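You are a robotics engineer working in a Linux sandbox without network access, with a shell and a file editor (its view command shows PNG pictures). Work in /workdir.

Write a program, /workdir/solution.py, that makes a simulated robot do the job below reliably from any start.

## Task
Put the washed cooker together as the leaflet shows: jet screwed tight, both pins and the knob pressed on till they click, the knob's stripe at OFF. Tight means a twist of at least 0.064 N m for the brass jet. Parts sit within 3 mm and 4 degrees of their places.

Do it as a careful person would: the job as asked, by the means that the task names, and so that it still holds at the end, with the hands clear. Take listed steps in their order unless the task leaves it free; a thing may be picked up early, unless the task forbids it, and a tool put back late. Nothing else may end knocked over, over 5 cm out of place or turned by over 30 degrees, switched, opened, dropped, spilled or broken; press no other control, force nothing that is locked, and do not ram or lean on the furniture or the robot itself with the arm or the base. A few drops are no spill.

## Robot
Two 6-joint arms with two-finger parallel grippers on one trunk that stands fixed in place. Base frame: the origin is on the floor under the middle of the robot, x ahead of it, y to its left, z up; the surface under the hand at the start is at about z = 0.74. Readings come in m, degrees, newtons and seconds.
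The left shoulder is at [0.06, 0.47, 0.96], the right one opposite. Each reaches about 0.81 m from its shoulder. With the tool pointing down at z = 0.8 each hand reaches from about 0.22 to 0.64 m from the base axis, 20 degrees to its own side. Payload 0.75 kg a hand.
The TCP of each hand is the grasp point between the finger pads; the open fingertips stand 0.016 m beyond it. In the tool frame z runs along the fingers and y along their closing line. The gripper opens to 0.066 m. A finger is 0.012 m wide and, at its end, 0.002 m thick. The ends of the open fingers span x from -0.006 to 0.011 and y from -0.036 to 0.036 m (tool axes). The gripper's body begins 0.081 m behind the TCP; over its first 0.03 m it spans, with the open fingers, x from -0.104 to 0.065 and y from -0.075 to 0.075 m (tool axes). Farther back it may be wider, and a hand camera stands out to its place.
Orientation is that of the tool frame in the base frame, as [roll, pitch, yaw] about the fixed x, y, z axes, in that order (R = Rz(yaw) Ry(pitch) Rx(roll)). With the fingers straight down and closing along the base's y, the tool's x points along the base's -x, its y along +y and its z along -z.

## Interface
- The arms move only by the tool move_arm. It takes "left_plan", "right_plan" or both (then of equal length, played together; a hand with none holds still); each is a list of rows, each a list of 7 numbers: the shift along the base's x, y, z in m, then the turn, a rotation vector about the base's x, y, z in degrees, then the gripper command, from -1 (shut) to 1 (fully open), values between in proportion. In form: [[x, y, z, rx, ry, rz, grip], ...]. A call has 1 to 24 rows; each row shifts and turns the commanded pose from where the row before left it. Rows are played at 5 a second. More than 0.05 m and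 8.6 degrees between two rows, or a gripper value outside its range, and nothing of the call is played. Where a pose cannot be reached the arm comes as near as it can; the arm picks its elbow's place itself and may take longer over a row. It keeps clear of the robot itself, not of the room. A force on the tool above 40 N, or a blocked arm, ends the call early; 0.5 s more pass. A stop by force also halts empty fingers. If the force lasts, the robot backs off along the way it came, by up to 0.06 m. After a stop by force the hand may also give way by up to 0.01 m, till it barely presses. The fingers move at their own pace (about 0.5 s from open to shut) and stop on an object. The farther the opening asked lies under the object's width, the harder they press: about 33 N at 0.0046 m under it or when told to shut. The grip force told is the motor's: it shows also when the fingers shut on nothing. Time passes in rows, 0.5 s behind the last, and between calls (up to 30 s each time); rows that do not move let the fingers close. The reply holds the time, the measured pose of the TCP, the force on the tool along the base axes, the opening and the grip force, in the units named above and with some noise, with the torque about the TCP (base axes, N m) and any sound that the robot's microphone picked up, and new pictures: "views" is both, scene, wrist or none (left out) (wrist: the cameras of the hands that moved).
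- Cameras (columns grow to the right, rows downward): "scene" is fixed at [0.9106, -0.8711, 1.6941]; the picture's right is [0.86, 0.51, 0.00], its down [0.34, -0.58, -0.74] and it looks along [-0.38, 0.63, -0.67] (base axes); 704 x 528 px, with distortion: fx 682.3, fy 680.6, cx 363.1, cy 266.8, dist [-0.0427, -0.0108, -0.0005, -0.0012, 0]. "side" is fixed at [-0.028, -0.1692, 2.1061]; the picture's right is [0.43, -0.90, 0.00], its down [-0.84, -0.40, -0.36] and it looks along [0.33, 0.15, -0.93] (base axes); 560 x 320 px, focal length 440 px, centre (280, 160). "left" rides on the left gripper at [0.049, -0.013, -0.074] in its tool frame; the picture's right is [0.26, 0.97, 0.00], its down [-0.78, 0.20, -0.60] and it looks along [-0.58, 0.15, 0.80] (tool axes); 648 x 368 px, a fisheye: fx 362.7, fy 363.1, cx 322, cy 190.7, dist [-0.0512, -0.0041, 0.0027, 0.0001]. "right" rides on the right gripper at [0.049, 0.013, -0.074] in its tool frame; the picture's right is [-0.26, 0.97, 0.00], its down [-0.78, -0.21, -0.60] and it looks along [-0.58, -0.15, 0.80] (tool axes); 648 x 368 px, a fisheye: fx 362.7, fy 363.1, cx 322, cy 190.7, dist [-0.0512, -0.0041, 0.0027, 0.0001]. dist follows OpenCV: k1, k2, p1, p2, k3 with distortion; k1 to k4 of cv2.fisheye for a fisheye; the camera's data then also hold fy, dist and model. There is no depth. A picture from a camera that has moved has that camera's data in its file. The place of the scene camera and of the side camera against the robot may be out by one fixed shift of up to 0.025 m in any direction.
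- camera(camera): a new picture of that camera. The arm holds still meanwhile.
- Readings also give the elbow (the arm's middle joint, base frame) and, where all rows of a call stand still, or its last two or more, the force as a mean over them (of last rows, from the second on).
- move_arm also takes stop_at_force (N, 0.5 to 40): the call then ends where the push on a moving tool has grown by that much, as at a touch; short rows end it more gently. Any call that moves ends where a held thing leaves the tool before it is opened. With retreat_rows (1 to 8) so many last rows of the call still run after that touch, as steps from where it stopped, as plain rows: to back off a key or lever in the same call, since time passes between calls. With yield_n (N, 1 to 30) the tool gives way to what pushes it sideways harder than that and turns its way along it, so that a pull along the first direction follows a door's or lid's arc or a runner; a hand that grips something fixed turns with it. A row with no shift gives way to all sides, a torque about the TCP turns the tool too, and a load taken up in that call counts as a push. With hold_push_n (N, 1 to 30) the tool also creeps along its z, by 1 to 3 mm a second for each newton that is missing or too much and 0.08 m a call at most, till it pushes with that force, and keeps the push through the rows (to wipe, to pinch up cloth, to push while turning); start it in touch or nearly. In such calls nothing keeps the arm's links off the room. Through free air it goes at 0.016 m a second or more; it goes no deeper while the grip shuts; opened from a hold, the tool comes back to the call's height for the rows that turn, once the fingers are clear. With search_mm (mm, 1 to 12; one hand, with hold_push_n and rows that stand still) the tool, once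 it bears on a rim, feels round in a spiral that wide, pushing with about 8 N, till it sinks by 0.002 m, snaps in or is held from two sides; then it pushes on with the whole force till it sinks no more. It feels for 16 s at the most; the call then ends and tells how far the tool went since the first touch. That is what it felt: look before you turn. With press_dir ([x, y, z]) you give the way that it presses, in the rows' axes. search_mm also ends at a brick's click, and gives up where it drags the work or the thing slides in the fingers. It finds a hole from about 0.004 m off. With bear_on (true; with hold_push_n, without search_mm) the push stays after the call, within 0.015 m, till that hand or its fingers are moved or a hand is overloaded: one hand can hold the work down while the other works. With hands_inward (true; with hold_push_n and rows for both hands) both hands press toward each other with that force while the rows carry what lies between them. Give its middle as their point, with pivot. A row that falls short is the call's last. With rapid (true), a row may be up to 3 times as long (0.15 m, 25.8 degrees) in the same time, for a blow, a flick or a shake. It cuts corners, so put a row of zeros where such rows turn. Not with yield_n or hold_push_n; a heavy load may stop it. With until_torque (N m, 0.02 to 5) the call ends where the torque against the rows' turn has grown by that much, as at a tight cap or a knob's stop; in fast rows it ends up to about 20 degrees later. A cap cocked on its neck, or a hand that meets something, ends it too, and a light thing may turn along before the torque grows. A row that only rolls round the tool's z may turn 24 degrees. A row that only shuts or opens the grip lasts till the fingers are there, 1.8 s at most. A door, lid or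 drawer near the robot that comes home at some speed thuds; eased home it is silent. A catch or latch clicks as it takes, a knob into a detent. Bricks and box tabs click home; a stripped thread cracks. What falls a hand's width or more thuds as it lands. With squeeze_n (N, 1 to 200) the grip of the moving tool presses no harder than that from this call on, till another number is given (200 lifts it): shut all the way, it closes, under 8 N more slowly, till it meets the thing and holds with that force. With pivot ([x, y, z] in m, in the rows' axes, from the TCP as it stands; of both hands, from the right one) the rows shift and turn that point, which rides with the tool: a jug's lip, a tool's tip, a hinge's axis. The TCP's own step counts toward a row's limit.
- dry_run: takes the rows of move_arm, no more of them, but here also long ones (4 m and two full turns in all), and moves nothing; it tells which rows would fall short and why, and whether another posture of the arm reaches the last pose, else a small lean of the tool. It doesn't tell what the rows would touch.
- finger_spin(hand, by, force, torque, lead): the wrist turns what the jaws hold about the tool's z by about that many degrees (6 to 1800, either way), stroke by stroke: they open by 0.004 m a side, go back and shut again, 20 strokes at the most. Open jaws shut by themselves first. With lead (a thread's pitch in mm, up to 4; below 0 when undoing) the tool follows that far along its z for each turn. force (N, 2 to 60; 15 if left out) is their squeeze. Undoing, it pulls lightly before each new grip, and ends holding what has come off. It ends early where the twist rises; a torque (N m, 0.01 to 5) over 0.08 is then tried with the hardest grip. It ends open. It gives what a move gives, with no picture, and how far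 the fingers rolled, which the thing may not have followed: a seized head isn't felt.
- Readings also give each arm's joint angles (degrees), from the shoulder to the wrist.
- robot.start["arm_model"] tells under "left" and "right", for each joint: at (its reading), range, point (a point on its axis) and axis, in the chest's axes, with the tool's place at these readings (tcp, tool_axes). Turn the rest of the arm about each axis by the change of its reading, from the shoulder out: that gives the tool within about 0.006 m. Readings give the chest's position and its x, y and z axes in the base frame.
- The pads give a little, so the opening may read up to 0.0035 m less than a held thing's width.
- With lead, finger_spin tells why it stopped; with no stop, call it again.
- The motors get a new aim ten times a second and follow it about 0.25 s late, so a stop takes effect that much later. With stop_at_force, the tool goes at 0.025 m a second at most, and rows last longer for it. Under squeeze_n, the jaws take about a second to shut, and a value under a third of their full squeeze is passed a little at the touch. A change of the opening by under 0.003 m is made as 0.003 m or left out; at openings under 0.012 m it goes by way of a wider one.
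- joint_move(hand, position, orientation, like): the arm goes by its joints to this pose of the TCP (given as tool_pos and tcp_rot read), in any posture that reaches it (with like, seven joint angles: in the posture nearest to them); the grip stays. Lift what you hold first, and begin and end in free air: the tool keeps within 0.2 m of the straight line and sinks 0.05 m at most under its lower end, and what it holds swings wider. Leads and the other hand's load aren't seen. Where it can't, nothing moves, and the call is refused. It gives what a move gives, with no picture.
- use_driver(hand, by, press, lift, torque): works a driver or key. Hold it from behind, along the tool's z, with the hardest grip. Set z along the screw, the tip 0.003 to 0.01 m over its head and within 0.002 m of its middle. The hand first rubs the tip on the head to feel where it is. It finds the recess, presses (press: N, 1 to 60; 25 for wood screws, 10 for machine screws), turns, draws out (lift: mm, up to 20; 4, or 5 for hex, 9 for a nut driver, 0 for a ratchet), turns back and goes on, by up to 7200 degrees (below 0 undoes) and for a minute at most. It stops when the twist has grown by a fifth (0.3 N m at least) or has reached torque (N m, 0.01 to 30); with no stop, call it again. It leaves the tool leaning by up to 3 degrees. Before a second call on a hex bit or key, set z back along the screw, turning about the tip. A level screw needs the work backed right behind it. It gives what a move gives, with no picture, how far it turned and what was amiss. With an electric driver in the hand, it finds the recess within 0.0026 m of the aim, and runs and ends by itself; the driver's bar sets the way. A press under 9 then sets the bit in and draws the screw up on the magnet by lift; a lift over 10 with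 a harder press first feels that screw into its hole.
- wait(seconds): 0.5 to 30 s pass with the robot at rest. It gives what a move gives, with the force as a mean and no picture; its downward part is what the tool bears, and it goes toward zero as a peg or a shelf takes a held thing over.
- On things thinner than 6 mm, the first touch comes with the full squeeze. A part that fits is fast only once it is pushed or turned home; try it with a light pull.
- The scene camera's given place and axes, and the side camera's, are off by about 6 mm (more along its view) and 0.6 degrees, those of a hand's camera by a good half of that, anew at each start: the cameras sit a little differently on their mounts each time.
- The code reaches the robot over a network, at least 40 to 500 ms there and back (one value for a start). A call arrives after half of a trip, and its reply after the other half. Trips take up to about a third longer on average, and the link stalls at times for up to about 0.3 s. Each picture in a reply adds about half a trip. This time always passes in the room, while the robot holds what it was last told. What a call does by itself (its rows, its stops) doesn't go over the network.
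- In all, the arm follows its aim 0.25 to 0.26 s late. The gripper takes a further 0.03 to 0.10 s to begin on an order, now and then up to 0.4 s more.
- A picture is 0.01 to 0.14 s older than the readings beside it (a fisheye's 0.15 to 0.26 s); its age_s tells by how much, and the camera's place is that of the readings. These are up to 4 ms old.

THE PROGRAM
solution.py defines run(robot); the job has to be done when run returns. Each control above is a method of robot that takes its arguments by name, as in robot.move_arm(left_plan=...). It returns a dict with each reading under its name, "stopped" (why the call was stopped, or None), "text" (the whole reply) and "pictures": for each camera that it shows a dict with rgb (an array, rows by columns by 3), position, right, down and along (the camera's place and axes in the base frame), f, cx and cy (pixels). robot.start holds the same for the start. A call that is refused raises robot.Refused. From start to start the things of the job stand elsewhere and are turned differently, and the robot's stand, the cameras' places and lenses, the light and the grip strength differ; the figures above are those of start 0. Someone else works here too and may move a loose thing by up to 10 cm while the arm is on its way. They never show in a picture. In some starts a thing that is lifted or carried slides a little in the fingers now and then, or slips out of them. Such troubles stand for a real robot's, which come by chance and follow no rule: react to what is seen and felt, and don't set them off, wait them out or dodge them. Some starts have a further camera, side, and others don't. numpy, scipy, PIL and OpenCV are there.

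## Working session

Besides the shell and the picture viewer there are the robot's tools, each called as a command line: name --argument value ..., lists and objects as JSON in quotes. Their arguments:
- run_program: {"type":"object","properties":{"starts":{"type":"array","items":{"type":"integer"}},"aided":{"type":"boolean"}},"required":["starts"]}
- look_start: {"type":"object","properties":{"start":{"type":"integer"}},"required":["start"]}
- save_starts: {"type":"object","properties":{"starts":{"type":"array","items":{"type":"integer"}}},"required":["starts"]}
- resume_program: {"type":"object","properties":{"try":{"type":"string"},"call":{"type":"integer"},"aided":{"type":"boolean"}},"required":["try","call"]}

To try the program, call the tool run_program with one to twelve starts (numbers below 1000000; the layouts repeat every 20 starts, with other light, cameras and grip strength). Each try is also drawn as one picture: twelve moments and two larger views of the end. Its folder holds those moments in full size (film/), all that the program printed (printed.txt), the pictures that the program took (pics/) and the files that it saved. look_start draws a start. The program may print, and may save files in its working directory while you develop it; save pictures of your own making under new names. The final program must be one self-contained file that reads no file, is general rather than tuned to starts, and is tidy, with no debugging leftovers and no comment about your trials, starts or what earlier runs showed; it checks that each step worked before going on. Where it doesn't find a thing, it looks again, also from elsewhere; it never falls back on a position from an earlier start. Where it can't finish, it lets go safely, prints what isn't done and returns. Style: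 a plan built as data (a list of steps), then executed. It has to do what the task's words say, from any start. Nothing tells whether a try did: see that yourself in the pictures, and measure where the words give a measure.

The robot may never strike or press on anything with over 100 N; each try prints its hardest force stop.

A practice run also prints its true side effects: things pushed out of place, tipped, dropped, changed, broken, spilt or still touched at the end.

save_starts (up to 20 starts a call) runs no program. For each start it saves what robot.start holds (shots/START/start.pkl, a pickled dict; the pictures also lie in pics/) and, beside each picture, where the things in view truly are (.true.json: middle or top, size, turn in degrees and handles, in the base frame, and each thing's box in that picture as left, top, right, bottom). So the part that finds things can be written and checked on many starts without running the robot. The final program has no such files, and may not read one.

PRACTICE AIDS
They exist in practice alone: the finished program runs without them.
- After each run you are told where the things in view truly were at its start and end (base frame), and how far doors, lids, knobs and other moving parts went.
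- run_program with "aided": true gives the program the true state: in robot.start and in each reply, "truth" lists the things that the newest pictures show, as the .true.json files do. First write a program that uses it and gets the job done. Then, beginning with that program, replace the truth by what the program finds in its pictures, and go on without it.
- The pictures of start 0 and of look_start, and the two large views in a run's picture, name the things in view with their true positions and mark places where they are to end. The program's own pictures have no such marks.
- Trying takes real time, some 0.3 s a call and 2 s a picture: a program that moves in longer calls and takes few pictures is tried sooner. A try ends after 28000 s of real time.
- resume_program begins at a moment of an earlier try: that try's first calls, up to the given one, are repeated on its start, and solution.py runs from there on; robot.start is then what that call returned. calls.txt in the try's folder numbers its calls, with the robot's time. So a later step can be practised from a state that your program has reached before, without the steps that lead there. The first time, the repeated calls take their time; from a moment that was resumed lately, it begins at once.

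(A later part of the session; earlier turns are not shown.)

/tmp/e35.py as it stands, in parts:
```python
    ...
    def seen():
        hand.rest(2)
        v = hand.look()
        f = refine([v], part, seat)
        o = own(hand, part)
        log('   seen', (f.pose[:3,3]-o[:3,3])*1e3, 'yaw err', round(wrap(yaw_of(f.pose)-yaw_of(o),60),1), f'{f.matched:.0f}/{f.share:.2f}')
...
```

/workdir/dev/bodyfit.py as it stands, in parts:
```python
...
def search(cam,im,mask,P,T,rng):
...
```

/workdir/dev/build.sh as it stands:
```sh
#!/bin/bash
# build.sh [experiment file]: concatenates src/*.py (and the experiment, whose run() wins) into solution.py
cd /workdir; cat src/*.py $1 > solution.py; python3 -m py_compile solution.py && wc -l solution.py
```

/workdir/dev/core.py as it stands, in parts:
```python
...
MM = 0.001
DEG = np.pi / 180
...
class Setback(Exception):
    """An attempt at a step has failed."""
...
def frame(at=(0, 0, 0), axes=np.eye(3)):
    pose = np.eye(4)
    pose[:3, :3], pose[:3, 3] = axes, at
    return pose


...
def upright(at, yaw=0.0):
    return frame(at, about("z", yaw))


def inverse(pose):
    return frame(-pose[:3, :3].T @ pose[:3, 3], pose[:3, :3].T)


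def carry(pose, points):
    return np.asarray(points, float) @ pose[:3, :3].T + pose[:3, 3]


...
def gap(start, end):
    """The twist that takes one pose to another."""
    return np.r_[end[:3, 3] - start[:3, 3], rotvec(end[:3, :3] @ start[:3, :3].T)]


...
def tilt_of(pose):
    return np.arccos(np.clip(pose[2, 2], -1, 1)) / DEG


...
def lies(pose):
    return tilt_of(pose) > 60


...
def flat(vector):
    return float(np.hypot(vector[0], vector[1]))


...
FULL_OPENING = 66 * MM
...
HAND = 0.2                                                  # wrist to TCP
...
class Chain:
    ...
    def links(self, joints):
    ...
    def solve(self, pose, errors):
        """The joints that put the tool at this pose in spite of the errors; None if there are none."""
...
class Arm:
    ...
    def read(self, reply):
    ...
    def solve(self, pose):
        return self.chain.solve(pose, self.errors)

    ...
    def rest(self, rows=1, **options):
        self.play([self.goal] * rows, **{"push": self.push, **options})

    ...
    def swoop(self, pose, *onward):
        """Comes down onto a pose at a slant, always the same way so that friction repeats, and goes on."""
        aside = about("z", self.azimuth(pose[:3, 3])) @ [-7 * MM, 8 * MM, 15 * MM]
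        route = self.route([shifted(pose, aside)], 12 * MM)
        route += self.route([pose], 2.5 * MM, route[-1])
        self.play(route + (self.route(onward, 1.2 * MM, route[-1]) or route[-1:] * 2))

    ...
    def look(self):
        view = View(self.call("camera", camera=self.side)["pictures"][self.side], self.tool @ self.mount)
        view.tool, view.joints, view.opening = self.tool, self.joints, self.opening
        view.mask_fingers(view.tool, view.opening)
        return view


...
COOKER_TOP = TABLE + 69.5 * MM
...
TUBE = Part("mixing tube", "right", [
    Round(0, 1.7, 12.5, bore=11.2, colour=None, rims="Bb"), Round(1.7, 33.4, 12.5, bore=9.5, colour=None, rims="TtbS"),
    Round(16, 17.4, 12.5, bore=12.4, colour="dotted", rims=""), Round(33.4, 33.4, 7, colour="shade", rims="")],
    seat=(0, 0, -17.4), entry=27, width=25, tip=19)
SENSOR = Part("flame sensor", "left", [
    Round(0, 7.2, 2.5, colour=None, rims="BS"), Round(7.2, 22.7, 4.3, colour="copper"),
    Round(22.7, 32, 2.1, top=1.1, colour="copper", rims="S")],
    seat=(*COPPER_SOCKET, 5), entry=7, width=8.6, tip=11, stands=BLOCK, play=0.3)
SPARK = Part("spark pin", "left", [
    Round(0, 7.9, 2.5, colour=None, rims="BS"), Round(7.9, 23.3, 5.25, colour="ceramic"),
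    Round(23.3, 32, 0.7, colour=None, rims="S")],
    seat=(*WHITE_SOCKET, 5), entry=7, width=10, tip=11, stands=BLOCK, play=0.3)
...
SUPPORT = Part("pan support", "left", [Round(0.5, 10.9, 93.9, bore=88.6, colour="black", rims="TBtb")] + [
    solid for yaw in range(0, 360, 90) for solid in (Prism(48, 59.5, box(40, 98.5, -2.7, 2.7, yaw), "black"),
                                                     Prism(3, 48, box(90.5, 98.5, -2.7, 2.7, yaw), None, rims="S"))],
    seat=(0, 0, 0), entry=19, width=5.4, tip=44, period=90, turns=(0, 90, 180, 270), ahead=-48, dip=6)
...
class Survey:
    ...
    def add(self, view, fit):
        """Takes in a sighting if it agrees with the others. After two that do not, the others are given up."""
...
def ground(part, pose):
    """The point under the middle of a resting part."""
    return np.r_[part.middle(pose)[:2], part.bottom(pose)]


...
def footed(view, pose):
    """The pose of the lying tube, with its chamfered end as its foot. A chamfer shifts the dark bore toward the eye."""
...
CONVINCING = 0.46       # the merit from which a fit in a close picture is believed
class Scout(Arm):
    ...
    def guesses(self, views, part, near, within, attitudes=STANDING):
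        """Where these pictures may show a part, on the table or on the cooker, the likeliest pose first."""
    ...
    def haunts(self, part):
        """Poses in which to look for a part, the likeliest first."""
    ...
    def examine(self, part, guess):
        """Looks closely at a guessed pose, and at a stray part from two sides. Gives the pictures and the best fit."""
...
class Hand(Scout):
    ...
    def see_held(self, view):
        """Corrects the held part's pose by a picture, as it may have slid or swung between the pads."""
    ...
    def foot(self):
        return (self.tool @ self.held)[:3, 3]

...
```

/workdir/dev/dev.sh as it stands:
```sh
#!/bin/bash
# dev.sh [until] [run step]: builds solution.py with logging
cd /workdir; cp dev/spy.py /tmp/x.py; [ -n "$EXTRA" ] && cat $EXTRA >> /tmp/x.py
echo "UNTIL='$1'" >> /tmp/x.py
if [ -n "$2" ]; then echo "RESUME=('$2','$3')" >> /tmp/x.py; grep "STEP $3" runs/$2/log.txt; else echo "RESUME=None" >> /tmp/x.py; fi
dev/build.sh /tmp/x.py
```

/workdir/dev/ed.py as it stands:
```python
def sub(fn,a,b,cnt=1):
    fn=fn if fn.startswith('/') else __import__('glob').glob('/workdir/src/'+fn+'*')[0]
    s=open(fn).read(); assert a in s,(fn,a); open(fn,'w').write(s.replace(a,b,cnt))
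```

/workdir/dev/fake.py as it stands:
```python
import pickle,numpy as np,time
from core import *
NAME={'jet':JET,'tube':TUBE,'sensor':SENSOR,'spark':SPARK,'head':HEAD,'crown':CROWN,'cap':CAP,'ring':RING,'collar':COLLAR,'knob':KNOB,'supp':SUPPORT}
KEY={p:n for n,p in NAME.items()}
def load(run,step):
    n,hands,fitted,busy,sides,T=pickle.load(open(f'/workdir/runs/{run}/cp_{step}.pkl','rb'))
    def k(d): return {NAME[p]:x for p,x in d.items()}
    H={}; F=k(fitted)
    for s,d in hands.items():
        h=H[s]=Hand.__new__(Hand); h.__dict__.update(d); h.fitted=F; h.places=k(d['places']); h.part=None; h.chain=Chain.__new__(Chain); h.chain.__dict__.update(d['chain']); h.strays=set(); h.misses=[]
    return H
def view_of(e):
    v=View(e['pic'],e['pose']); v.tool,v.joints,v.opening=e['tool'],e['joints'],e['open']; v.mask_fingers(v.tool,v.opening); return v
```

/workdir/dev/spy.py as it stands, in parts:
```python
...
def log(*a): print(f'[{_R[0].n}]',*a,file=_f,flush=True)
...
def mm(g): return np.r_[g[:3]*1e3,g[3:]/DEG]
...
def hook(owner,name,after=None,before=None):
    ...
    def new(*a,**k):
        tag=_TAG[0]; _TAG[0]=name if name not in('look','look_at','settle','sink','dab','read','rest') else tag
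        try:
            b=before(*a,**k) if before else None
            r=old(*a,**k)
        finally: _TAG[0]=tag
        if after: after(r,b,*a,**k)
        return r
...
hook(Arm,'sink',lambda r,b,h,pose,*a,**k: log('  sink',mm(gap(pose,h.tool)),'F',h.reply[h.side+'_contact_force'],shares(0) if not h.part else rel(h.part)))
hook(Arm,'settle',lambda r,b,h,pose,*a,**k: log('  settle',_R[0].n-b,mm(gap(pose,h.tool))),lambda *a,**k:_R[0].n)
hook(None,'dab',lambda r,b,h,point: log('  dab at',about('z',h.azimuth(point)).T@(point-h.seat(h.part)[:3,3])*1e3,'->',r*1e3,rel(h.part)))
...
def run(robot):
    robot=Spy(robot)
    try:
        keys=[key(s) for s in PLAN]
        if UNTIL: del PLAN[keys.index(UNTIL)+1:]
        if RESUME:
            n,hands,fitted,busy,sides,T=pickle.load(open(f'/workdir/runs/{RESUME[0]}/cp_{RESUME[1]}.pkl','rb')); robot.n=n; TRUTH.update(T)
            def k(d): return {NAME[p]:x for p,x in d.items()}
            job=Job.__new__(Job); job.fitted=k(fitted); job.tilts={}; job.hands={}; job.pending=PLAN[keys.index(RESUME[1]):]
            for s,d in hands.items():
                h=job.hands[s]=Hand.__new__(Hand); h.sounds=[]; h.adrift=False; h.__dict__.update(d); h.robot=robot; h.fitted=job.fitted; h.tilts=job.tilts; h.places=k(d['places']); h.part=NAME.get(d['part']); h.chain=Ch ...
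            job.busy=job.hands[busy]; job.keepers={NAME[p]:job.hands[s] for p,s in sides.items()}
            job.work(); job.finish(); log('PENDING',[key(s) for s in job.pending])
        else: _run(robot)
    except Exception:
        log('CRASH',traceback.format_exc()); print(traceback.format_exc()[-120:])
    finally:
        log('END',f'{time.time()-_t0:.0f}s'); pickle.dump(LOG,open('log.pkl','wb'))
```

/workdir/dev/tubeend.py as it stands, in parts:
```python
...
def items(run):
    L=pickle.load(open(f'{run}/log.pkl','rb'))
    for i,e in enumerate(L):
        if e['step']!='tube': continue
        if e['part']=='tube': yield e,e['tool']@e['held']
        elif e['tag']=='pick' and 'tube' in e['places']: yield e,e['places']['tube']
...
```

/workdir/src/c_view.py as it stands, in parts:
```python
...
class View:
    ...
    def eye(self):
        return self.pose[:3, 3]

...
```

```bash
cd /workdir/dev; python3 - <<'EOF'
from ed import sub
sub('h','''            for pose in self.guesses(views, part, [0.5, 0.3 * self.sign], 0.35)[:1]:
''','''            paired = part is SPARK and SENSOR in self.places      # the pins come side by side in a block
            area = (self.places[SENSOR][:3, 3], 45 * MM) if paired else ([0.5, 0.3 * self.sign], 0.35)
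            for pose in self.guesses(views, part, *area)[:1]:
''')
sub('h','''    def find(self, part):
        """Finds a loose part and measures its pose from close by; gives those pictures."""
        self.grip = FULL_OPENING
        for guess in self.haunts(part):
            for _ in range(3):
                views, fit = self.examine(part, guess)
                if fit.merit < CONVINCING - 0.05 * (len(views) > 1):
                    break
                if flat(ground(part, fit.pose) - ground(part, guess)) < 20 * MM and lies(fit.pose) == lies(guess):
                    self.places[part] = footed(views[0], fit.pose) if part is TUBE and lies(guess) else fit.pose
                    return views
                guess = fit.pose
        self.strays.add(part)
        raise Setback(f"the {part.name} is not to be seen")
''','''    def matches(self, part):
        """Goes from place to place, and gives the close pictures and the fit wherever something looks like the part."""
        for guess in self.haunts(part):
            for _ in range(3):
                views, fit = self.examine(part, guess)
                if fit.merit < FAINT - 0.05 * (len(views) > 1):
                    break
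                if flat(ground(part, fit.pose) - ground(part, guess)) < 20 * MM and lies(fit.pose) == lies(guess):
                    yield views, fit
                    break
                guess = fit.pose

    def find(self, part):
        """Finds a loose part and measures its pose from close by; gives those pictures.

        A faint match is taken only if there is no plain one anywhere, and the ones tried least come first.
        """
        self.grip, found = FULL_OPENING, []
        for views, fit in self.matches(part):
            found.append((views, fit))
            if fit.merit > PLAIN + 0.07 * (part.radius < 6 * MM):
                del found[:-1]
                break
        if not found:
            self.strays.add(part)
            raise Setback(f"the {part.name} is not to be seen")
        views, fit = min(found, key=lambda match: sum(flat(gap(match[1].pose, old)) < 30 * MM for old in self.tried))
        self.places[part] = footed(views[0], fit.pose) if part is TUBE and lies(fit.pose) else fit.pose
        self.tried.append(fit.pose)
        return views
''')
sub('h','''CONVINCING = 0.46       # the merit from which a fit in a close picture is believed
''','''FAINT, PLAIN = 0.46, 0.54       # the merits from which a fit in a close picture may be the part, and surely is
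''')
sub('h','''        self.part, self.held, self.bumped, self.misses = None, None, False, []
''','''        self.part, self.held, self.bumped, self.misses, self.tried = None, None, False, [], []
''')
EOF
grep -n CONVINCING ../src/*.py; cat ../src/*.py > core.py
sed -i "s/h.strays=set(); h.misses=\[\]/h.strays=set(); h.misses=[]; h.tried=[]/" fake.py spy.py
cat > surv.py <<'EOF'
import sys,pickle,numpy as np
from fake import *
np.set_printoptions(suppress=True,precision=0)
for run in sys.argv[1:]:
    run=run.split('/')[-1]
    try: L=pickle.load(open(f'/workdir/runs/{run}/log.pkl','rb'))
    except Exception: continue
    h=load(run,'jet')['left']; h.fitted={}
    E=[e for e in L if e['tag']=='survey' and e['side']=='left']
    views=[view_of(e) for e in E]; h.places.pop(SPARK,None)
    T=E[-1]['truth']; b=T['body']; C=upright([*b['centre'][:2],COOKER_TOP],b['yaw']+90)@frame([24.7*MM,0,0])
    t=carry(E[-1]['cooker']@inverse(C),T['spark']['centre'])
    g=h.guesses(views,SPARK,h.places[SENSOR][:3,3],0.045)
    print(run,len(views),[(p[:2,3]-t[:2])*1e3 for p in g])
EOF
python3 surv.py ../runs/052* ../runs/045* ../runs/049* ../runs/043*
```

```text
052_start220 4 [array([-1.,  1.])]
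052_start224 4 [array([-2.,  1.])]
052_start225 4 [array([-0.,  0.])]
052_start226 4 [array([ 0., -0.])]
052_start228 4 [array([-2., -1.]), array([-48.,  -8.])]
052_start230 4 [array([-0., -1.]), array([-43.,  86.])]
052_start312 4 [array([1., 1.]), array([ 5., 62.])]
052_start313 4 [array([-0., -0.])]
052_start315 4 [array([ 0., -1.])]
052_start317 4 [array([1., 1.]), array([-42.,  -3.])]
052_start318 4 [array([-1., -1.])]
052_start319 4 [array([1., 0.])]
043_start52 4 [array([-2., -0.]), array([-10.,  62.])]
```

```bash
cd /workdir; python3 - <<'EOF'
import glob,re,collections,numpy as np
C=collections.defaultdict(list)
for d in sorted(glob.glob('runs/049*')+glob.glob('runs/052*')+glob.glob('runs/045*')):
    step=''
    for l in open(d+'/log.txt'):
        m=re.search(r'STEP (\w+)',l)
        if m: step=m[1]
        m=re.search(r'settle (\d+) ',l)
        if m: C[step].append(int(m[1]))
        if 'RECOVER' in l and 'torque' not in l: print(d[-12:],step,l.strip()[:110])
for k,v in C.items(): print(k,np.bincount(v))
EOF
awk '/STEP supp/,/STEP sensorR/' runs/052_start225/log.txt | cut -c1-200
```

```text
/045_start60 sensorS [433]   RECOVER  the fingers met something beside the flame sensor
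/045_start60 sparkS [477]   RECOVER  the fingers met something beside the spark pin
/045_start60 ring [664]   RECOVER  stopped in row 7 (right hand): the held thing left the tool; the commanded pose is now the {'
/045_start64 head [453]   RECOVER  stopped in row 10 (right hand): the held thing left the tool; the commanded pose is now th {'
/045_start66 ring [586]   RECOVER  stopped in row 7 (right hand): the held thing left the tool; the commanded pose is now the {'
/045_start67 crown [478]   RECOVER  stopped in row 5 (right hand): the held thing left the tool; the commanded pose is now the {'
/045_start67 cap [536]   RECOVER  the burner cap has been moved
/045_start70 cap [508]   RECOVER  the burner cap has been moved
/045_start92 sensorS [418]   RECOVER  the flame sensor sits askew
/045_start92 sensorS [460]   RECOVER  the flame sensor sits askew
049_start203 sensorR [862]   RECOVER  the flame sensor sits askew
049_start203 sensorR [900]   RECOVER  the flame sensor sits askew
049_start203 sensorR [941]   RECOVER  the flame sensor sits askew
049_start203 sensorR [979]   RECOVER  the flame sensor sits askew
049_start203 sensorR [1017]   RECOVER  the flame sensor sits askew
049_start203 sensorR [1055]   RECOVER  the flame sensor sits askew
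049_start212 crown [538]   RECOVER  the burner crown has been moved
049_start215 crown [470]   RECOVER  the burner crown has been moved
049_start216 supp [809]   RECOVER  the pan support sits askew
049_start219 cap [564]   RECOVER  stopped in row 6 (right hand): the held thing left the tool; the commanded pose is now the {'
052_start225 cap [571]   RECOVER  stopped in row 5 (right hand): the held thing left the tool; the commanded pose is now the {'
052_start225 supp [858]   RECOVER  stopped in row 6 (left hand): the held thing left the tool; the commanded pose is now the  {'
052_start313 jet [102]   RECOVER  the brass jet has been moved
052_start318 spark [349]   RECOVER  the spark pin has been moved
052_start318 spark [406]   RECOVER  the fingers met something beside the spark pin
052_start318 spark [425]   RECOVER  the spark pin has been moved
052_start318 spark [437]   RECOVER  the spark pin has been moved
jet [ 0  5 20 35 12  9  4  2]
jetT [ 0 63 15 13  8  2  1  6]
tube [ 0 12 39 15  5  2  3  2]
sensor [ 0  2 21 22 13 11  6  1]
spark [ 0  2 29 36  5  3  1  1]
sensorS [ 0 14 15  4  2  2  0  2]
sparkS [ 0 20  9  3  3  0  1  1]
head [ 0  2 42  9 10  5  4  4]
crown [ 0  1 37 23 10  2  3]
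cap [ 0  3 17 22 19  7  5  3]
ring [ 0  2 34 22  9  5  1  3]
collar [ 0  0 40 24 10  2  0  2]
knob [ 0  5 52 47 18  9  1  3]
supp [ 0  2 42 16  4  8  2]
sparkR [0 1 0 1]
sensorR [0 5 1 0 1]
[836] STEP supp 1678s
[840]   find_cooker left [-0.6 -0.5  0.   0.   0.   0.3]
[843]     examine 1 0.77 0.77 at [546.3 314.2 773.8] tilt 0 -172
[843]   found left [546.4 314.2 744.1] T-err [-0.5  0.   0.1] yaw 0 Ttilt 0 looks 1
[843]   leg 50 left seat (39,) 0s
[843]   pick lean 39 skew 0 azimuth 12 radial -18 facing -90 radial -46
[846]   settle 2 [ 0.  -0.2  0.   0.1  0.1  0.1]
[853]   sink [ 0.2 -0.8 -0.4 -0.3 -0.1 -0.3] F [-1.1, -1.6, 3.0] 374/0.66 770/0.69
[858]    STOP stopped in row 6 (left hand): the held thing left the tool; the commanded pose i
[858]   RECOVER  stopped in row 6 (left hand): the held thing left the tool; the commanded pose is now the  {'name': 'spare pan support', 'centre': [0.543, 0.316, 0.774], 'size': [0.198, 0.198, 0.06],
[862]   again supp 1
[868]     examine 2 0.77 0.77 at [543.1 316.9 773.6] tilt 0 159
[868]   found left [543.3 316.8 743.9] T-err [-0.6  0.6 -0.1] yaw -0 Ttilt 0 looks 2
[868]   leg 50 left seat (39,) 0s
[868]   pick lean 39 skew 0 azimuth 12 radial -18 facing -90 radial -46
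[873]   settle 4 [ 0.5 -0.7  0.4 -0.   0.1  0. ]
[880]   sink [-1.6  0.2 -1.   0.   0.1 -0.3] F [-3.3, 1.4, 2.2] 369/0.64 1151/0.71
[885]     push 2.0 [-93.4 325.1 -56. ] rot [ 0.8  0.3 -0.4] F [3.4, -1.7, -7.1] T-seat [  9.3 337.  -57.5] yaw -169 Ttilt 1
[888]   held [-1.1 -0.4 -0.1  0.2 -0.4  0.1] 242/0.60 73/0.20 165/0.41 21 open 5.6 T-err [-1.4  0.5  3. ] yaw 0 Ttilt 1
[892]   held [ 0.3 -0.1 -0.   0.1  0.2  0.1] 233/0.57 69/0.19 160/0.41 21 open 5.6 T-err [-0.9  2.1  4.3] yaw -0 Ttilt 2
[892]   see_cooker True [-0.4 -0.1  0.   0.   0.  -0.3] 431/0.65
[894]   settle 2 [-0.8  0.2 -1.2  0.2  0.1  0.1]
[897]   sink [ 0.5  0.1  1.  -0.  -0.3 -0.2] F [-12.6, 9.4, -0.9] T-seat [0.3 0.  0.5] yaw 89 Ttilt 0
[897]   before let go [-0.7  1.5  1. ] push 0.0
[901]   left T-seat [0.3 0.  0.5] yaw 89 Ttilt 0 -> T-seat [0.3 0.  0.5] yaw 89 Ttilt 0
[907]   inspect [ 0.3  0.6 -0. ] [ 0.1 -0.3 -0.9] 701/0.74 cooker 666/0.78 115/0. | T-seat [0.3 0.  0.5] yaw 89 Ttilt 0
[907] STEP sensorR 1805s
```

```bash
cd /workdir; wc -l runs/050_start225/calls.txt; tail -150 runs/050_start225/calls.txt | awk '{printf "%s:%.0f:%s ", $1,$2,substr($4,1,1)} END{print ""}' | fold -w 200
```

```text
935 runs/050_start225/calls.txt
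786:1496:m 787:1498:m 788:1500:m 789:1501:m 790:1504:m 791:1505:m 792:1505:c 793:1508:m 794:1509:m 795:1509:c 796:1514:m 797:1514:m 798:1515:c 799:1518:m 800:1519:m 801:1519:c 802:1524:m 803:1528:m 80
4:1529:m 805:1529:c 806:1534:m 807:1535:m 808:1535:c 809:1541:m 810:1544:m 811:1547:m 812:1550:m 813:1553:m 814:1553:c 815:1555:m 816:1556:m 817:1557:m 818:1558:m 819:1560:m 820:1561:m 821:1562:m 822:
1563:m 823:1564:m 824:1566:m 825:1568:m 826:1569:m 827:1569:c 828:1576:m 829:1578:m 830:1578:m 831:1578:c 832:1582:m 833:1585:m 834:1588:m 835:1590:m 836:1591:m 837:1594:m 838:1594:m 839:1594:c 840:15
98:m 841:1601:m 842:1604:m 843:1606:m 844:1607:m 845:1613:m 846:1615:m 847:1617:m 848:1618:m 849:1619:m 850:1620:m 851:1622:m 852:1623:m 853:1624:m 854:1626:m 855:1627:m 856:1628:m 857:1630:m 858:1635
:m 859:1636:m 860:1636:c 861:1642:m 862:1645:m 863:1645:c 864:1646:m 865:1648:m 866:1649:m 867:1650:m 868:1651:m 869:1652:m 870:1654:m 871:1655:m 872:1656:m 873:1657:m 874:1658:m 875:1661:m 876:1662:m
 877:1662:c 878:1668:m 879:1670:m 880:1670:m 881:1670:c 882:1674:m 883:1677:m 884:1680:m 885:1682:m 886:1683:m 887:1686:m 888:1686:m 889:1686:c 890:1690:m 891:1693:m 892:1696:m 893:1702:m 894:1703:m 8
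95:1704:m 896:1706:m 897:1707:m 898:1708:m 899:1709:m 900:1711:m 901:1712:m 902:1714:m 903:1715:m 904:1715:c 905:1719:m 906:1720:m 907:1720:c 908:1727:m 909:1731:m 910:1732:m 911:1732:c 912:1737:m 913
:1738:m 914:1738:c 915:1743:m 916:1744:m 917:1744:c 918:1748:m 919:1748:m 920:1748:c 921:1755:m 922:1760:m 923:1760:m 924:1761:c 925:1766:m 926:1767:m 927:1767:c 928:1772:m 929:1772:m 930:1772:c 931:1
776:m 932:1777:m 933:1777:c 934:1779:m 935:1784:m 
```

```bash
cd /workdir; rm -rf tmp/src_v6; cp -r src tmp/src_v6; cat > solution.py <<'EOF'
import numpy as np
def run(robot):
    s=robot.start
    for k in s:
        if k.startswith('left'): print(k,s[k])
    print(s['text'][:300])
    for c in ('left','scene','right'): r=robot.camera(camera=c)
    r=robot.wait(seconds=1); print(r['left_contact_force'],r['left_tool_pos'])
    for t in r.get('truth',[]):
        if t['name'] in('spare pan support','spare cooker body','drip ring'): print(t['name'],t['centre'],t['foot_top_z'],t['tilt'],t['yaw'])
EOF
```

```text
(no output)
```

resume_program --try "050_start225" --call 834 --aided true

```text
start 225: the program ran to its end; ended at 1591 s after 4 calls; force stops 0; side effects: hob support is still touched; picture: runs/053_start225/film.png
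truly, at the start (base frame, m): spare cooker body middle [0.51, -0.02, 0.785], turned -90.0 degrees; mixing tube middle [0.752, -0.431, 0.757], turned 168.0 degrees; burner head middle [0.422, -0.223, 0.755], turned -102.0 degrees; brass burner crown middle [0.401, -0.323, 0.754], turned -102.0 degrees; burner cap middle [0.435, -0.417, 0.751], turned -102.0 degrees; drip ring middle [0.578, -0.308, 0.753], turned -102.0 degrees; spare pan support middle [0.546, 0.314, 0.774], turned 102.0 degrees; knob collar middle [0.384, 0.38, 0.748], turned -90.0 degrees; spare cooker knob middle [0.383, 0.306, 0.756], turned -90.0 degrees; spark pin middle [0.383, 0.197, 0.765], turned 90.0 degrees; flame sensor middle [0.383, 0.237, 0.765], turned 90.0 degrees; pin block middle [0.383, 0.217, 0.75], turned -90.0 degrees; burner tray middle [0.51, -0.33, 0.747], turned -102.0 degrees; pan support tray middle [0.501, 0.291, 0.747], turned -90.0 degrees
truly, at the end (base frame, m): spare cooker body middle [0.511, -0.02, 0.785], turned -90.0 degrees; mixing tube middle [0.536, -0.02, 0.809], turned -143.0 degrees; burner head middle [0.535, -0.021, 0.818], turned -123.0 degrees; brass burner crown middle [0.536, -0.021, 0.828], turned -138.0 degrees; burner cap middle [0.536, -0.02, 0.84], turned -114.0 degrees; drip ring middle [0.536, -0.021, 0.819], turned -15.0 degrees; spare pan support middle [0.539, -0.018, 0.876], turned -2.0 degrees; knob collar middle [0.406, -0.108, 0.815], turned -90.0 degrees; spare cooker knob middle [0.406, -0.108, 0.832], turned -90.0 degrees; spark pin middle [0.499, 0.017, 0.832], turned 85.0 degrees; flame sensor middle [0.499, -0.057, 0.83], turned 32.0 degrees; cooker leaflet middle [0.812, 0.044, 0.873], turned -91.0 degrees; pin block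 middle [0.382, 0.217, 0.75], turned -92.0 degrees; burner tray middle [0.51, -0.33, 0.747], turned -102.0 degrees; pan support tray middle [0.501, 0.291, 0.747], turned -90.0 degrees
left_tool_pos [0.542, 0.0253, 0.9175]
left_tcp_rot [-175.9, 36.4, 97.0]
left_contact_force [-20.5, 22.9, 9.8]
left_torque [0.16, 0.15, -0.35]
left_opening 0.006
left_finger_force 33.1
left_joint angles [34.0, 55.9, 0.0, 34.3, 31.6, 70.3, -56.1]
left_elbow [0.2941, 0.312, 1.0788]
left joints allow a turn about the tool's z of [120.0, -230.0]
t: 1588.3
left_tool_pos: [0.542, 0.0253, 0.9175]
left_tcp_rot: [-175.9, 36.4, 97.0]
left_contact_force: [-20.5, 22.9, 9.8]
left_torque: [0.16, 0.15, -0.35]
left_opening: 0.006
left_finger_force: 33.1
left_joint angles: [34.0, 55.9, 0.0, 34.3, 31.6, 70.3, -56.1]
left_elbow: [0.2941, 0.312, 1.0788]
ri
[-18.3, 23.1, 10.8] [0.5423, 0.0253, 0.9174]
spare cooker body [0.511, -0.02, 0.785] [0.74, 0.83] 0 -90.0
drip ring [0.536, -0.021, 0.819] [0.81, 0.828] 0 -15.0
spare pan support [0.539, -0.018, 0.876] [0.82, 0.933] 14 -2.0
```

```bash
cd /workdir; ls runs/053_start225/pics; python3 - <<'EOF'
import cv2,glob,numpy as np
f=sorted(glob.glob('runs/053_start225/pics/*.png'))
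l=cv2.imread([x for x in f if 'left' in x][-1]); s=cv2.imread([x for x in f if 'scene' in x][-1])
s=cv2.resize(s[150:380,250:520],None,fx=3,fy=3,interpolation=cv2.INTER_CUBIC)
l=cv2.resize(l,(s.shape[1],int(l.shape[0]*s.shape[1]/l.shape[1])))
cv2.imwrite('tmp/a.png',np.vstack([l,s]))
EOF
```

```text
896_left.json
896_left.png
897_scene.json
897_scene.png
898_right.json
898_right.png
```

View /workdir/tmp/a.png

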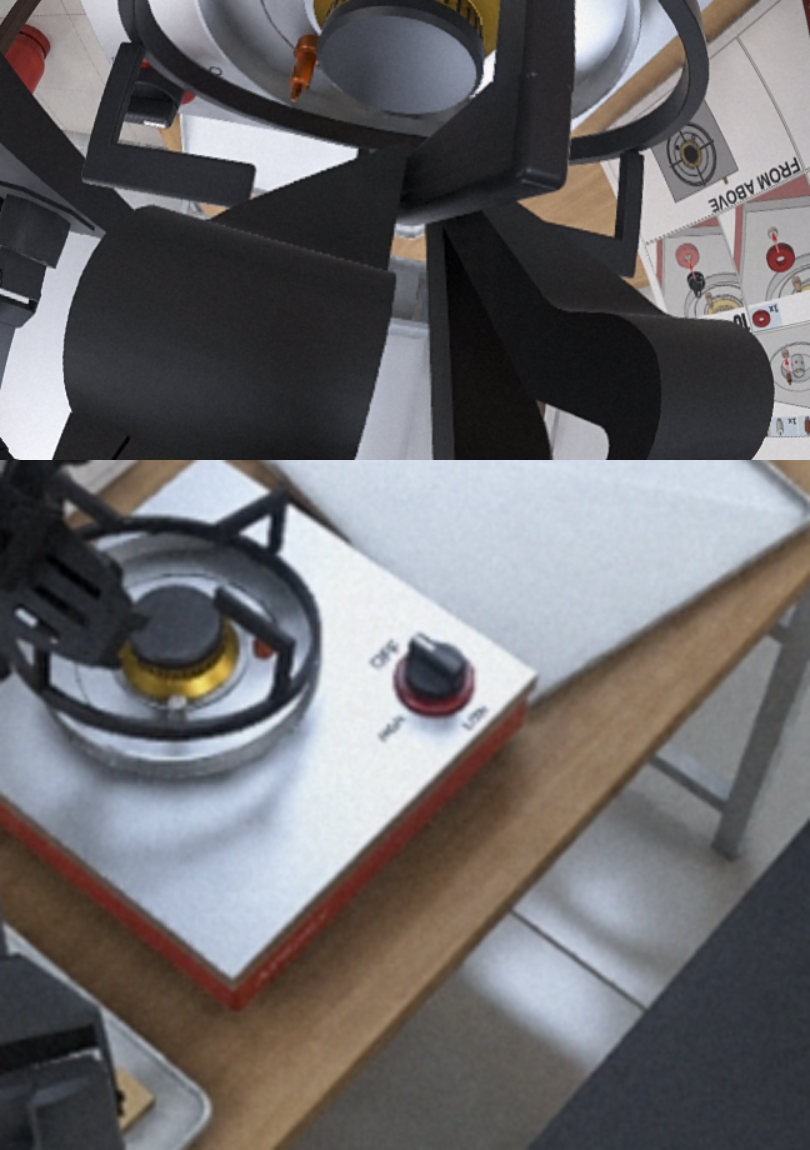

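```bash
cd /workdir; cat > solution.py <<'EOF'
import numpy as np
def run(robot):
    s=robot.start
    print(s['left_tool_pos'],s['left_tcp_rot'],s['left_contact_force'],s['left_opening'],s['left_finger_force'])
    r=robot.camera(camera='left')
    for k in range(3):
        for t in r.get('truth',[]):
            if t['name'] in('spare pan support',): print(r['t'],t['name'],t['centre'],t['foot_top_z'],t['tilt'],t['yaw'])
        r=robot.wait(seconds=4); r=robot.camera(camera='left')
EOF
```

```text
(no output)
```

resume_program --try "050_start225" --call 831 --aided true

```text
start 225: the program crashed; ended at 1579 s after 1 calls; force stops 0; side effects: hob support is still touched; hob support does not stay where it was left; picture: runs/054_start225/film.png
truly, at the start (base frame, m): spare cooker body middle [0.51, -0.02, 0.785], turned -90.0 degrees; mixing tube middle [0.752, -0.431, 0.757], turned 168.0 degrees; burner head middle [0.422, -0.223, 0.755], turned -102.0 degrees; brass burner crown middle [0.401, -0.323, 0.754], turned -102.0 degrees; burner cap middle [0.435, -0.417, 0.751], turned -102.0 degrees; drip ring middle [0.578, -0.308, 0.753], turned -102.0 degrees; spare pan support middle [0.546, 0.314, 0.774], turned 102.0 degrees; knob collar middle [0.384, 0.38, 0.748], turned -90.0 degrees; spare cooker knob middle [0.383, 0.306, 0.756], turned -90.0 degrees; spark pin middle [0.383, 0.197, 0.765], turned 90.0 degrees; flame sensor middle [0.383, 0.237, 0.765], turned 90.0 degrees; pin block middle [0.383, 0.217, 0.75], turned -90.0 degrees; burner tray middle [0.51, -0.33, 0.747], turned -102.0 degrees; pan support tray middle [0.501, 0.291, 0.747], turned -90.0 degrees
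truly, at the end (base frame, m): spare cooker body middle [0.511, -0.02, 0.785], turned -90.0 degrees; mixing tube middle [0.536, -0.02, 0.809], turned -143.0 degrees; burner head middle [0.535, -0.021, 0.818], turned -123.0 degrees; brass burner crown middle [0.535, -0.021, 0.828], turned -138.0 degrees; burner cap middle [0.536, -0.02, 0.84], turned -114.0 degrees; drip ring middle [0.535, -0.021, 0.819], turned -15.0 degrees; spare pan support middle [0.535, -0.019, 0.87], turned -2.0 degrees; knob collar middle [0.406, -0.108, 0.815], turned -90.0 degrees; spare cooker knob middle [0.406, -0.108, 0.832], turned -90.0 degrees; spark pin middle [0.499, 0.017, 0.832], turned 85.0 degrees; flame sensor middle [0.499, -0.057, 0.83], turned 32.0 degrees; cooker leaflet middle [0.812, 0.044, 0.873], turned -91.0 degrees; pin block middle [0.382, 0.217, 0.75], turned -92.0 degrees; burner tray middle [0.51, -0.33, 0.747], turned -102.0 degrees; pan support tray middle [0.501, 0.291, 0.747], turned -90.0 degrees
[0.5366, 0.0325, 0.9027] [-174.8, 40.6, 97.0] [2.0, -0.6, 0.2] 0.0055 33.3
Traceback (most recent call last):
  File "solution.py", line 8, in run
    if t['name'] in('spare pan support',): print(r['t'],t['name'],t['centre'],t['foot_top_z'],t['tilt'],t['yaw'])
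                                                 ~^^^^^
KeyError: 't'
```

```bash
cd /workdir; sed -i "s/print(r\['t'\],/print(/" solution.py; cat solution.py
```

```text
import numpy as np
def run(robot):
    s=robot.start
    print(s['left_tool_pos'],s['left_tcp_rot'],s['left_contact_force'],s['left_opening'],s['left_finger_force'])
    r=robot.camera(camera='left')
    for k in range(3):
        for t in r.get('truth',[]):
            if t['name'] in('spare pan support',): print(t['name'],t['centre'],t['foot_top_z'],t['tilt'],t['yaw'])
        r=robot.wait(seconds=4); r=robot.camera(camera='left')
```

resume_program --try "050_start225" --call 831 --aided true

```text
start 225: the program ran to its end; ended at 1593 s after 7 calls; force stops 0; side effects: hob support is still touched; picture: runs/055_start225/film.png
truly, at the start (base frame, m): spare cooker body middle [0.51, -0.02, 0.785], turned -90.0 degrees; mixing tube middle [0.752, -0.431, 0.757], turned 168.0 degrees; burner head middle [0.422, -0.223, 0.755], turned -102.0 degrees; brass burner crown middle [0.401, -0.323, 0.754], turned -102.0 degrees; burner cap middle [0.435, -0.417, 0.751], turned -102.0 degrees; drip ring middle [0.578, -0.308, 0.753], turned -102.0 degrees; spare pan support middle [0.546, 0.314, 0.774], turned 102.0 degrees; knob collar middle [0.384, 0.38, 0.748], turned -90.0 degrees; spare cooker knob middle [0.383, 0.306, 0.756], turned -90.0 degrees; spark pin middle [0.383, 0.197, 0.765], turned 90.0 degrees; flame sensor middle [0.383, 0.237, 0.765], turned 90.0 degrees; pin block middle [0.383, 0.217, 0.75], turned -90.0 degrees; burner tray middle [0.51, -0.33, 0.747], turned -102.0 degrees; pan support tray middle [0.501, 0.291, 0.747], turned -90.0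 degrees
truly, at the end (base frame, m): spare cooker body middle [0.511, -0.02, 0.785], turned -90.0 degrees; burner head middle [0.535, -0.021, 0.818], turned -123.0 degrees; brass burner crown middle [0.535, -0.021, 0.828], turned -138.0 degrees; burner cap middle [0.536, -0.02, 0.84], turned -114.0 degrees; drip ring middle [0.535, -0.021, 0.819], turned -15.0 degrees; spare pan support middle [0.533, -0.018, 0.866], turned -2.0 degrees; knob collar middle [0.406, -0.108, 0.815], turned -90.0 degrees; spare cooker knob middle [0.406, -0.108, 0.832], turned -90.0 degrees; spark pin middle [0.499, 0.017, 0.832], turned 85.0 degrees; flame sensor middle [0.499, -0.057, 0.83], turned 32.0 degrees; cooker leaflet middle [0.812, 0.044, 0.873], turned -91.0 degrees; pin block middle [0.382, 0.217, 0.75], turned -92.0 degrees; burner tray middle [0.51, -0.33, 0.747], turned -102.0 degrees; pan support tray middle [0.501, 0.291, 0.747], turned -90.0 degrees
[0.5366, 0.0327, 0.9027] [-174.8, 40.6, 97.0] [1.2, -1.9, -0.7] 0.0055 33.1
spare pan support [0.535, -0.019, 0.87] [0.836, 0.904] 2 -2.0
spare pan support [0.534, -0.018, 0.868] [0.834, 0.903] 2 -2.0
spare pan support [0.534, -0.018, 0.867] [0.832, 0.902] 2 -2.0
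```

```bash
cd /workdir/dev; cat ../src/*.py > core.py; python3 - <<'EOF'
import pickle,glob,numpy as np,collections
from fake import *
np.set_printoptions(suppress=True,precision=0,linewidth=200)
O=collections.defaultdict(list)
for d in sorted(glob.glob('/workdir/runs/052*')):
    L=pickle.load(open(d+'/log.pkl','rb')); seen=set()
    for e in L:
        if e['part'] and e['tag'] in('bring','lower','land','hinge_on','attempt','') or e['part'] and e['tag']!='pick':
            p=NAME[e['part']]; foot=(e['tool']@e['held'])
            loc=carry(inverse(e['cooker']),foot[:3,3])-p.seat
            if flat(loc)<0.02 and p not in seen:
                seen.add(p); extra={'supp':22,'jet':15,'sensor':15,'spark':15,'knob':15}.get(e['part'],12)
                O[e['part']].append((loc[2]-p.entry)*1e3-extra)
                if p is SUPPORT: O['tilt'].append(tilt_of(foot))
for k,v in O.items(): print(k,np.array(v))
EOF
```

```text
jet [ 1. -4. -6. -2. -3. -4. -2. -1. -3. -2. -6. -5.]
tube [-4. -2.  0. -5. -1. -2. -4.  1. -2. -3. -3.  0.]
sensor [-3. -3. -7. -6. -8. -6. -4. -6. -6. -6. -5. -4.]
spark [-2. -0. -3. -3. -1. -2. -1. -3.  1. -1. -3. -2.]
head [ -6.  -6.  -8. -10.  -4.  -4.  -4.  -6.  -8.  -4.  -8.  -8.]
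crown [-12. -10.  -6.  -8.  -8.  -5.  -6.  -6. -12. -11. -10. -10.]
cap [ -6.  -6.  -8.  -8.  -6.  -8.  -7. -10.  -8. -11.  -8.  -5.]
ring [ -1.  -1.  -3.  -4.  -2.  -1. -10.  -2.  -7.  -3.  -7.  -2.]
collar [-8. -3. -4. -6. -6. -4. -3. -6. -8. -5. -1. -5.]
knob [-1.  2.  0.  2.  2. -8. -4.  3.  1.  2. -4.  2.]
supp [-11.  -9. -14. -10.  -9.  -7.  -5. -12.  -6.  -9.  -8.  -8.]
tilt [1. 1. 1. 1. 1. 1. 0. 1. 1. 1. 1. 1.]
```

```bash
cd /workdir/dev; python3 - <<'EOF'
from ed import sub
sub('d','''    def settle(self, pose, within=1.5 * MM, least=1):
        """Swoops onto a pose in free air and trims the commands, till the pose is met."""
        weights, bias = np.array([1, 1, 1, HAND, HAND, HAND]), self.bias
        for attempt in range(1, 8):
            self.swoop(pose)
            miss = gap(self.tool, pose) * weights
''','''    def trim(self, miss, gain):
        """Changes the commands so as to make up a share of this miss."""
        jacobian = self.chain.links(self.joints)[1] * LEVERS[:, None]
        step = np.linalg.solve(jacobian.T @ jacobian + 0.02 ** 2 * np.eye(6), jacobian.T @ miss)
        self.bias = np.clip(self.bias + gain * step, -3 * DEG, 3 * DEG)

    def settle(self, pose, within=1.5 * MM, least=1):
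        """Swoops onto a pose in free air and trims the commands, till the pose is met."""
        bias = self.bias
        for attempt in range(1, 8):
            self.swoop(pose)
            miss = gap(self.tool, pose) * LEVERS
''')
sub('d','''            jacobian = self.chain.links(self.joints)[1] * weights[:, None]
            step = np.linalg.solve(jacobian.T @ jacobian + 0.02 ** 2 * np.eye(6), jacobian.T @ miss)
            gain = np.clip(np.linalg.norm(miss[:3]) / (3 * MM), 0.9 / attempt, 0.9)
            self.bias = np.clip(self.bias + gain * step, -3 * DEG, 3 * DEG)
''','''            self.trim(miss, np.clip(np.linalg.norm(miss[:3]) / (3 * MM), 0.9 / attempt, 0.9))
''')
sub('d','''SIGHT = np.array''','''LEVERS = np.array([1, 1, 1, HAND, HAND, HAND])              # weigh the tool's turns against its shifts
SIGHT = np.array''')
sub('i','''            self.rest()
            view = self.look()
            self.see_held(view)
''','''            self.rest()
            view, miss = self.look(), gap(self.tool, self.aim) * LEVERS
            if miss[2] > 4 * MM:      # the load weighs the arm down
                self.trim(miss, 0.8)
            self.see_held(view)
''')
sub('j_fit','''part.entry + 22 * MM)''','''part.entry + 26 * MM)''')
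sub('k','ATTEMPTS = 6','ATTEMPTS = 8')
EOF
cd ..; python3 - <<'EOF'
s=open('/workdir/dev/spy.py').read()
if 'swoop' not in s:
    s=s.replace("hook(Arm,'settle'","hook(Arm,'swoop',lambda r,b,h,pose,*a: h.part and not a and log('    swoop',mm(gap(pose,h.tool))))\nhook(Arm,'settle'")
    s=s.replace("('look','look_at','settle',","('look','look_at','swoop','settle',")
open('/workdir/dev/spy.py','w').write(s)
EOF
dev/dev.sh
```

```text
2096 solution.py
```

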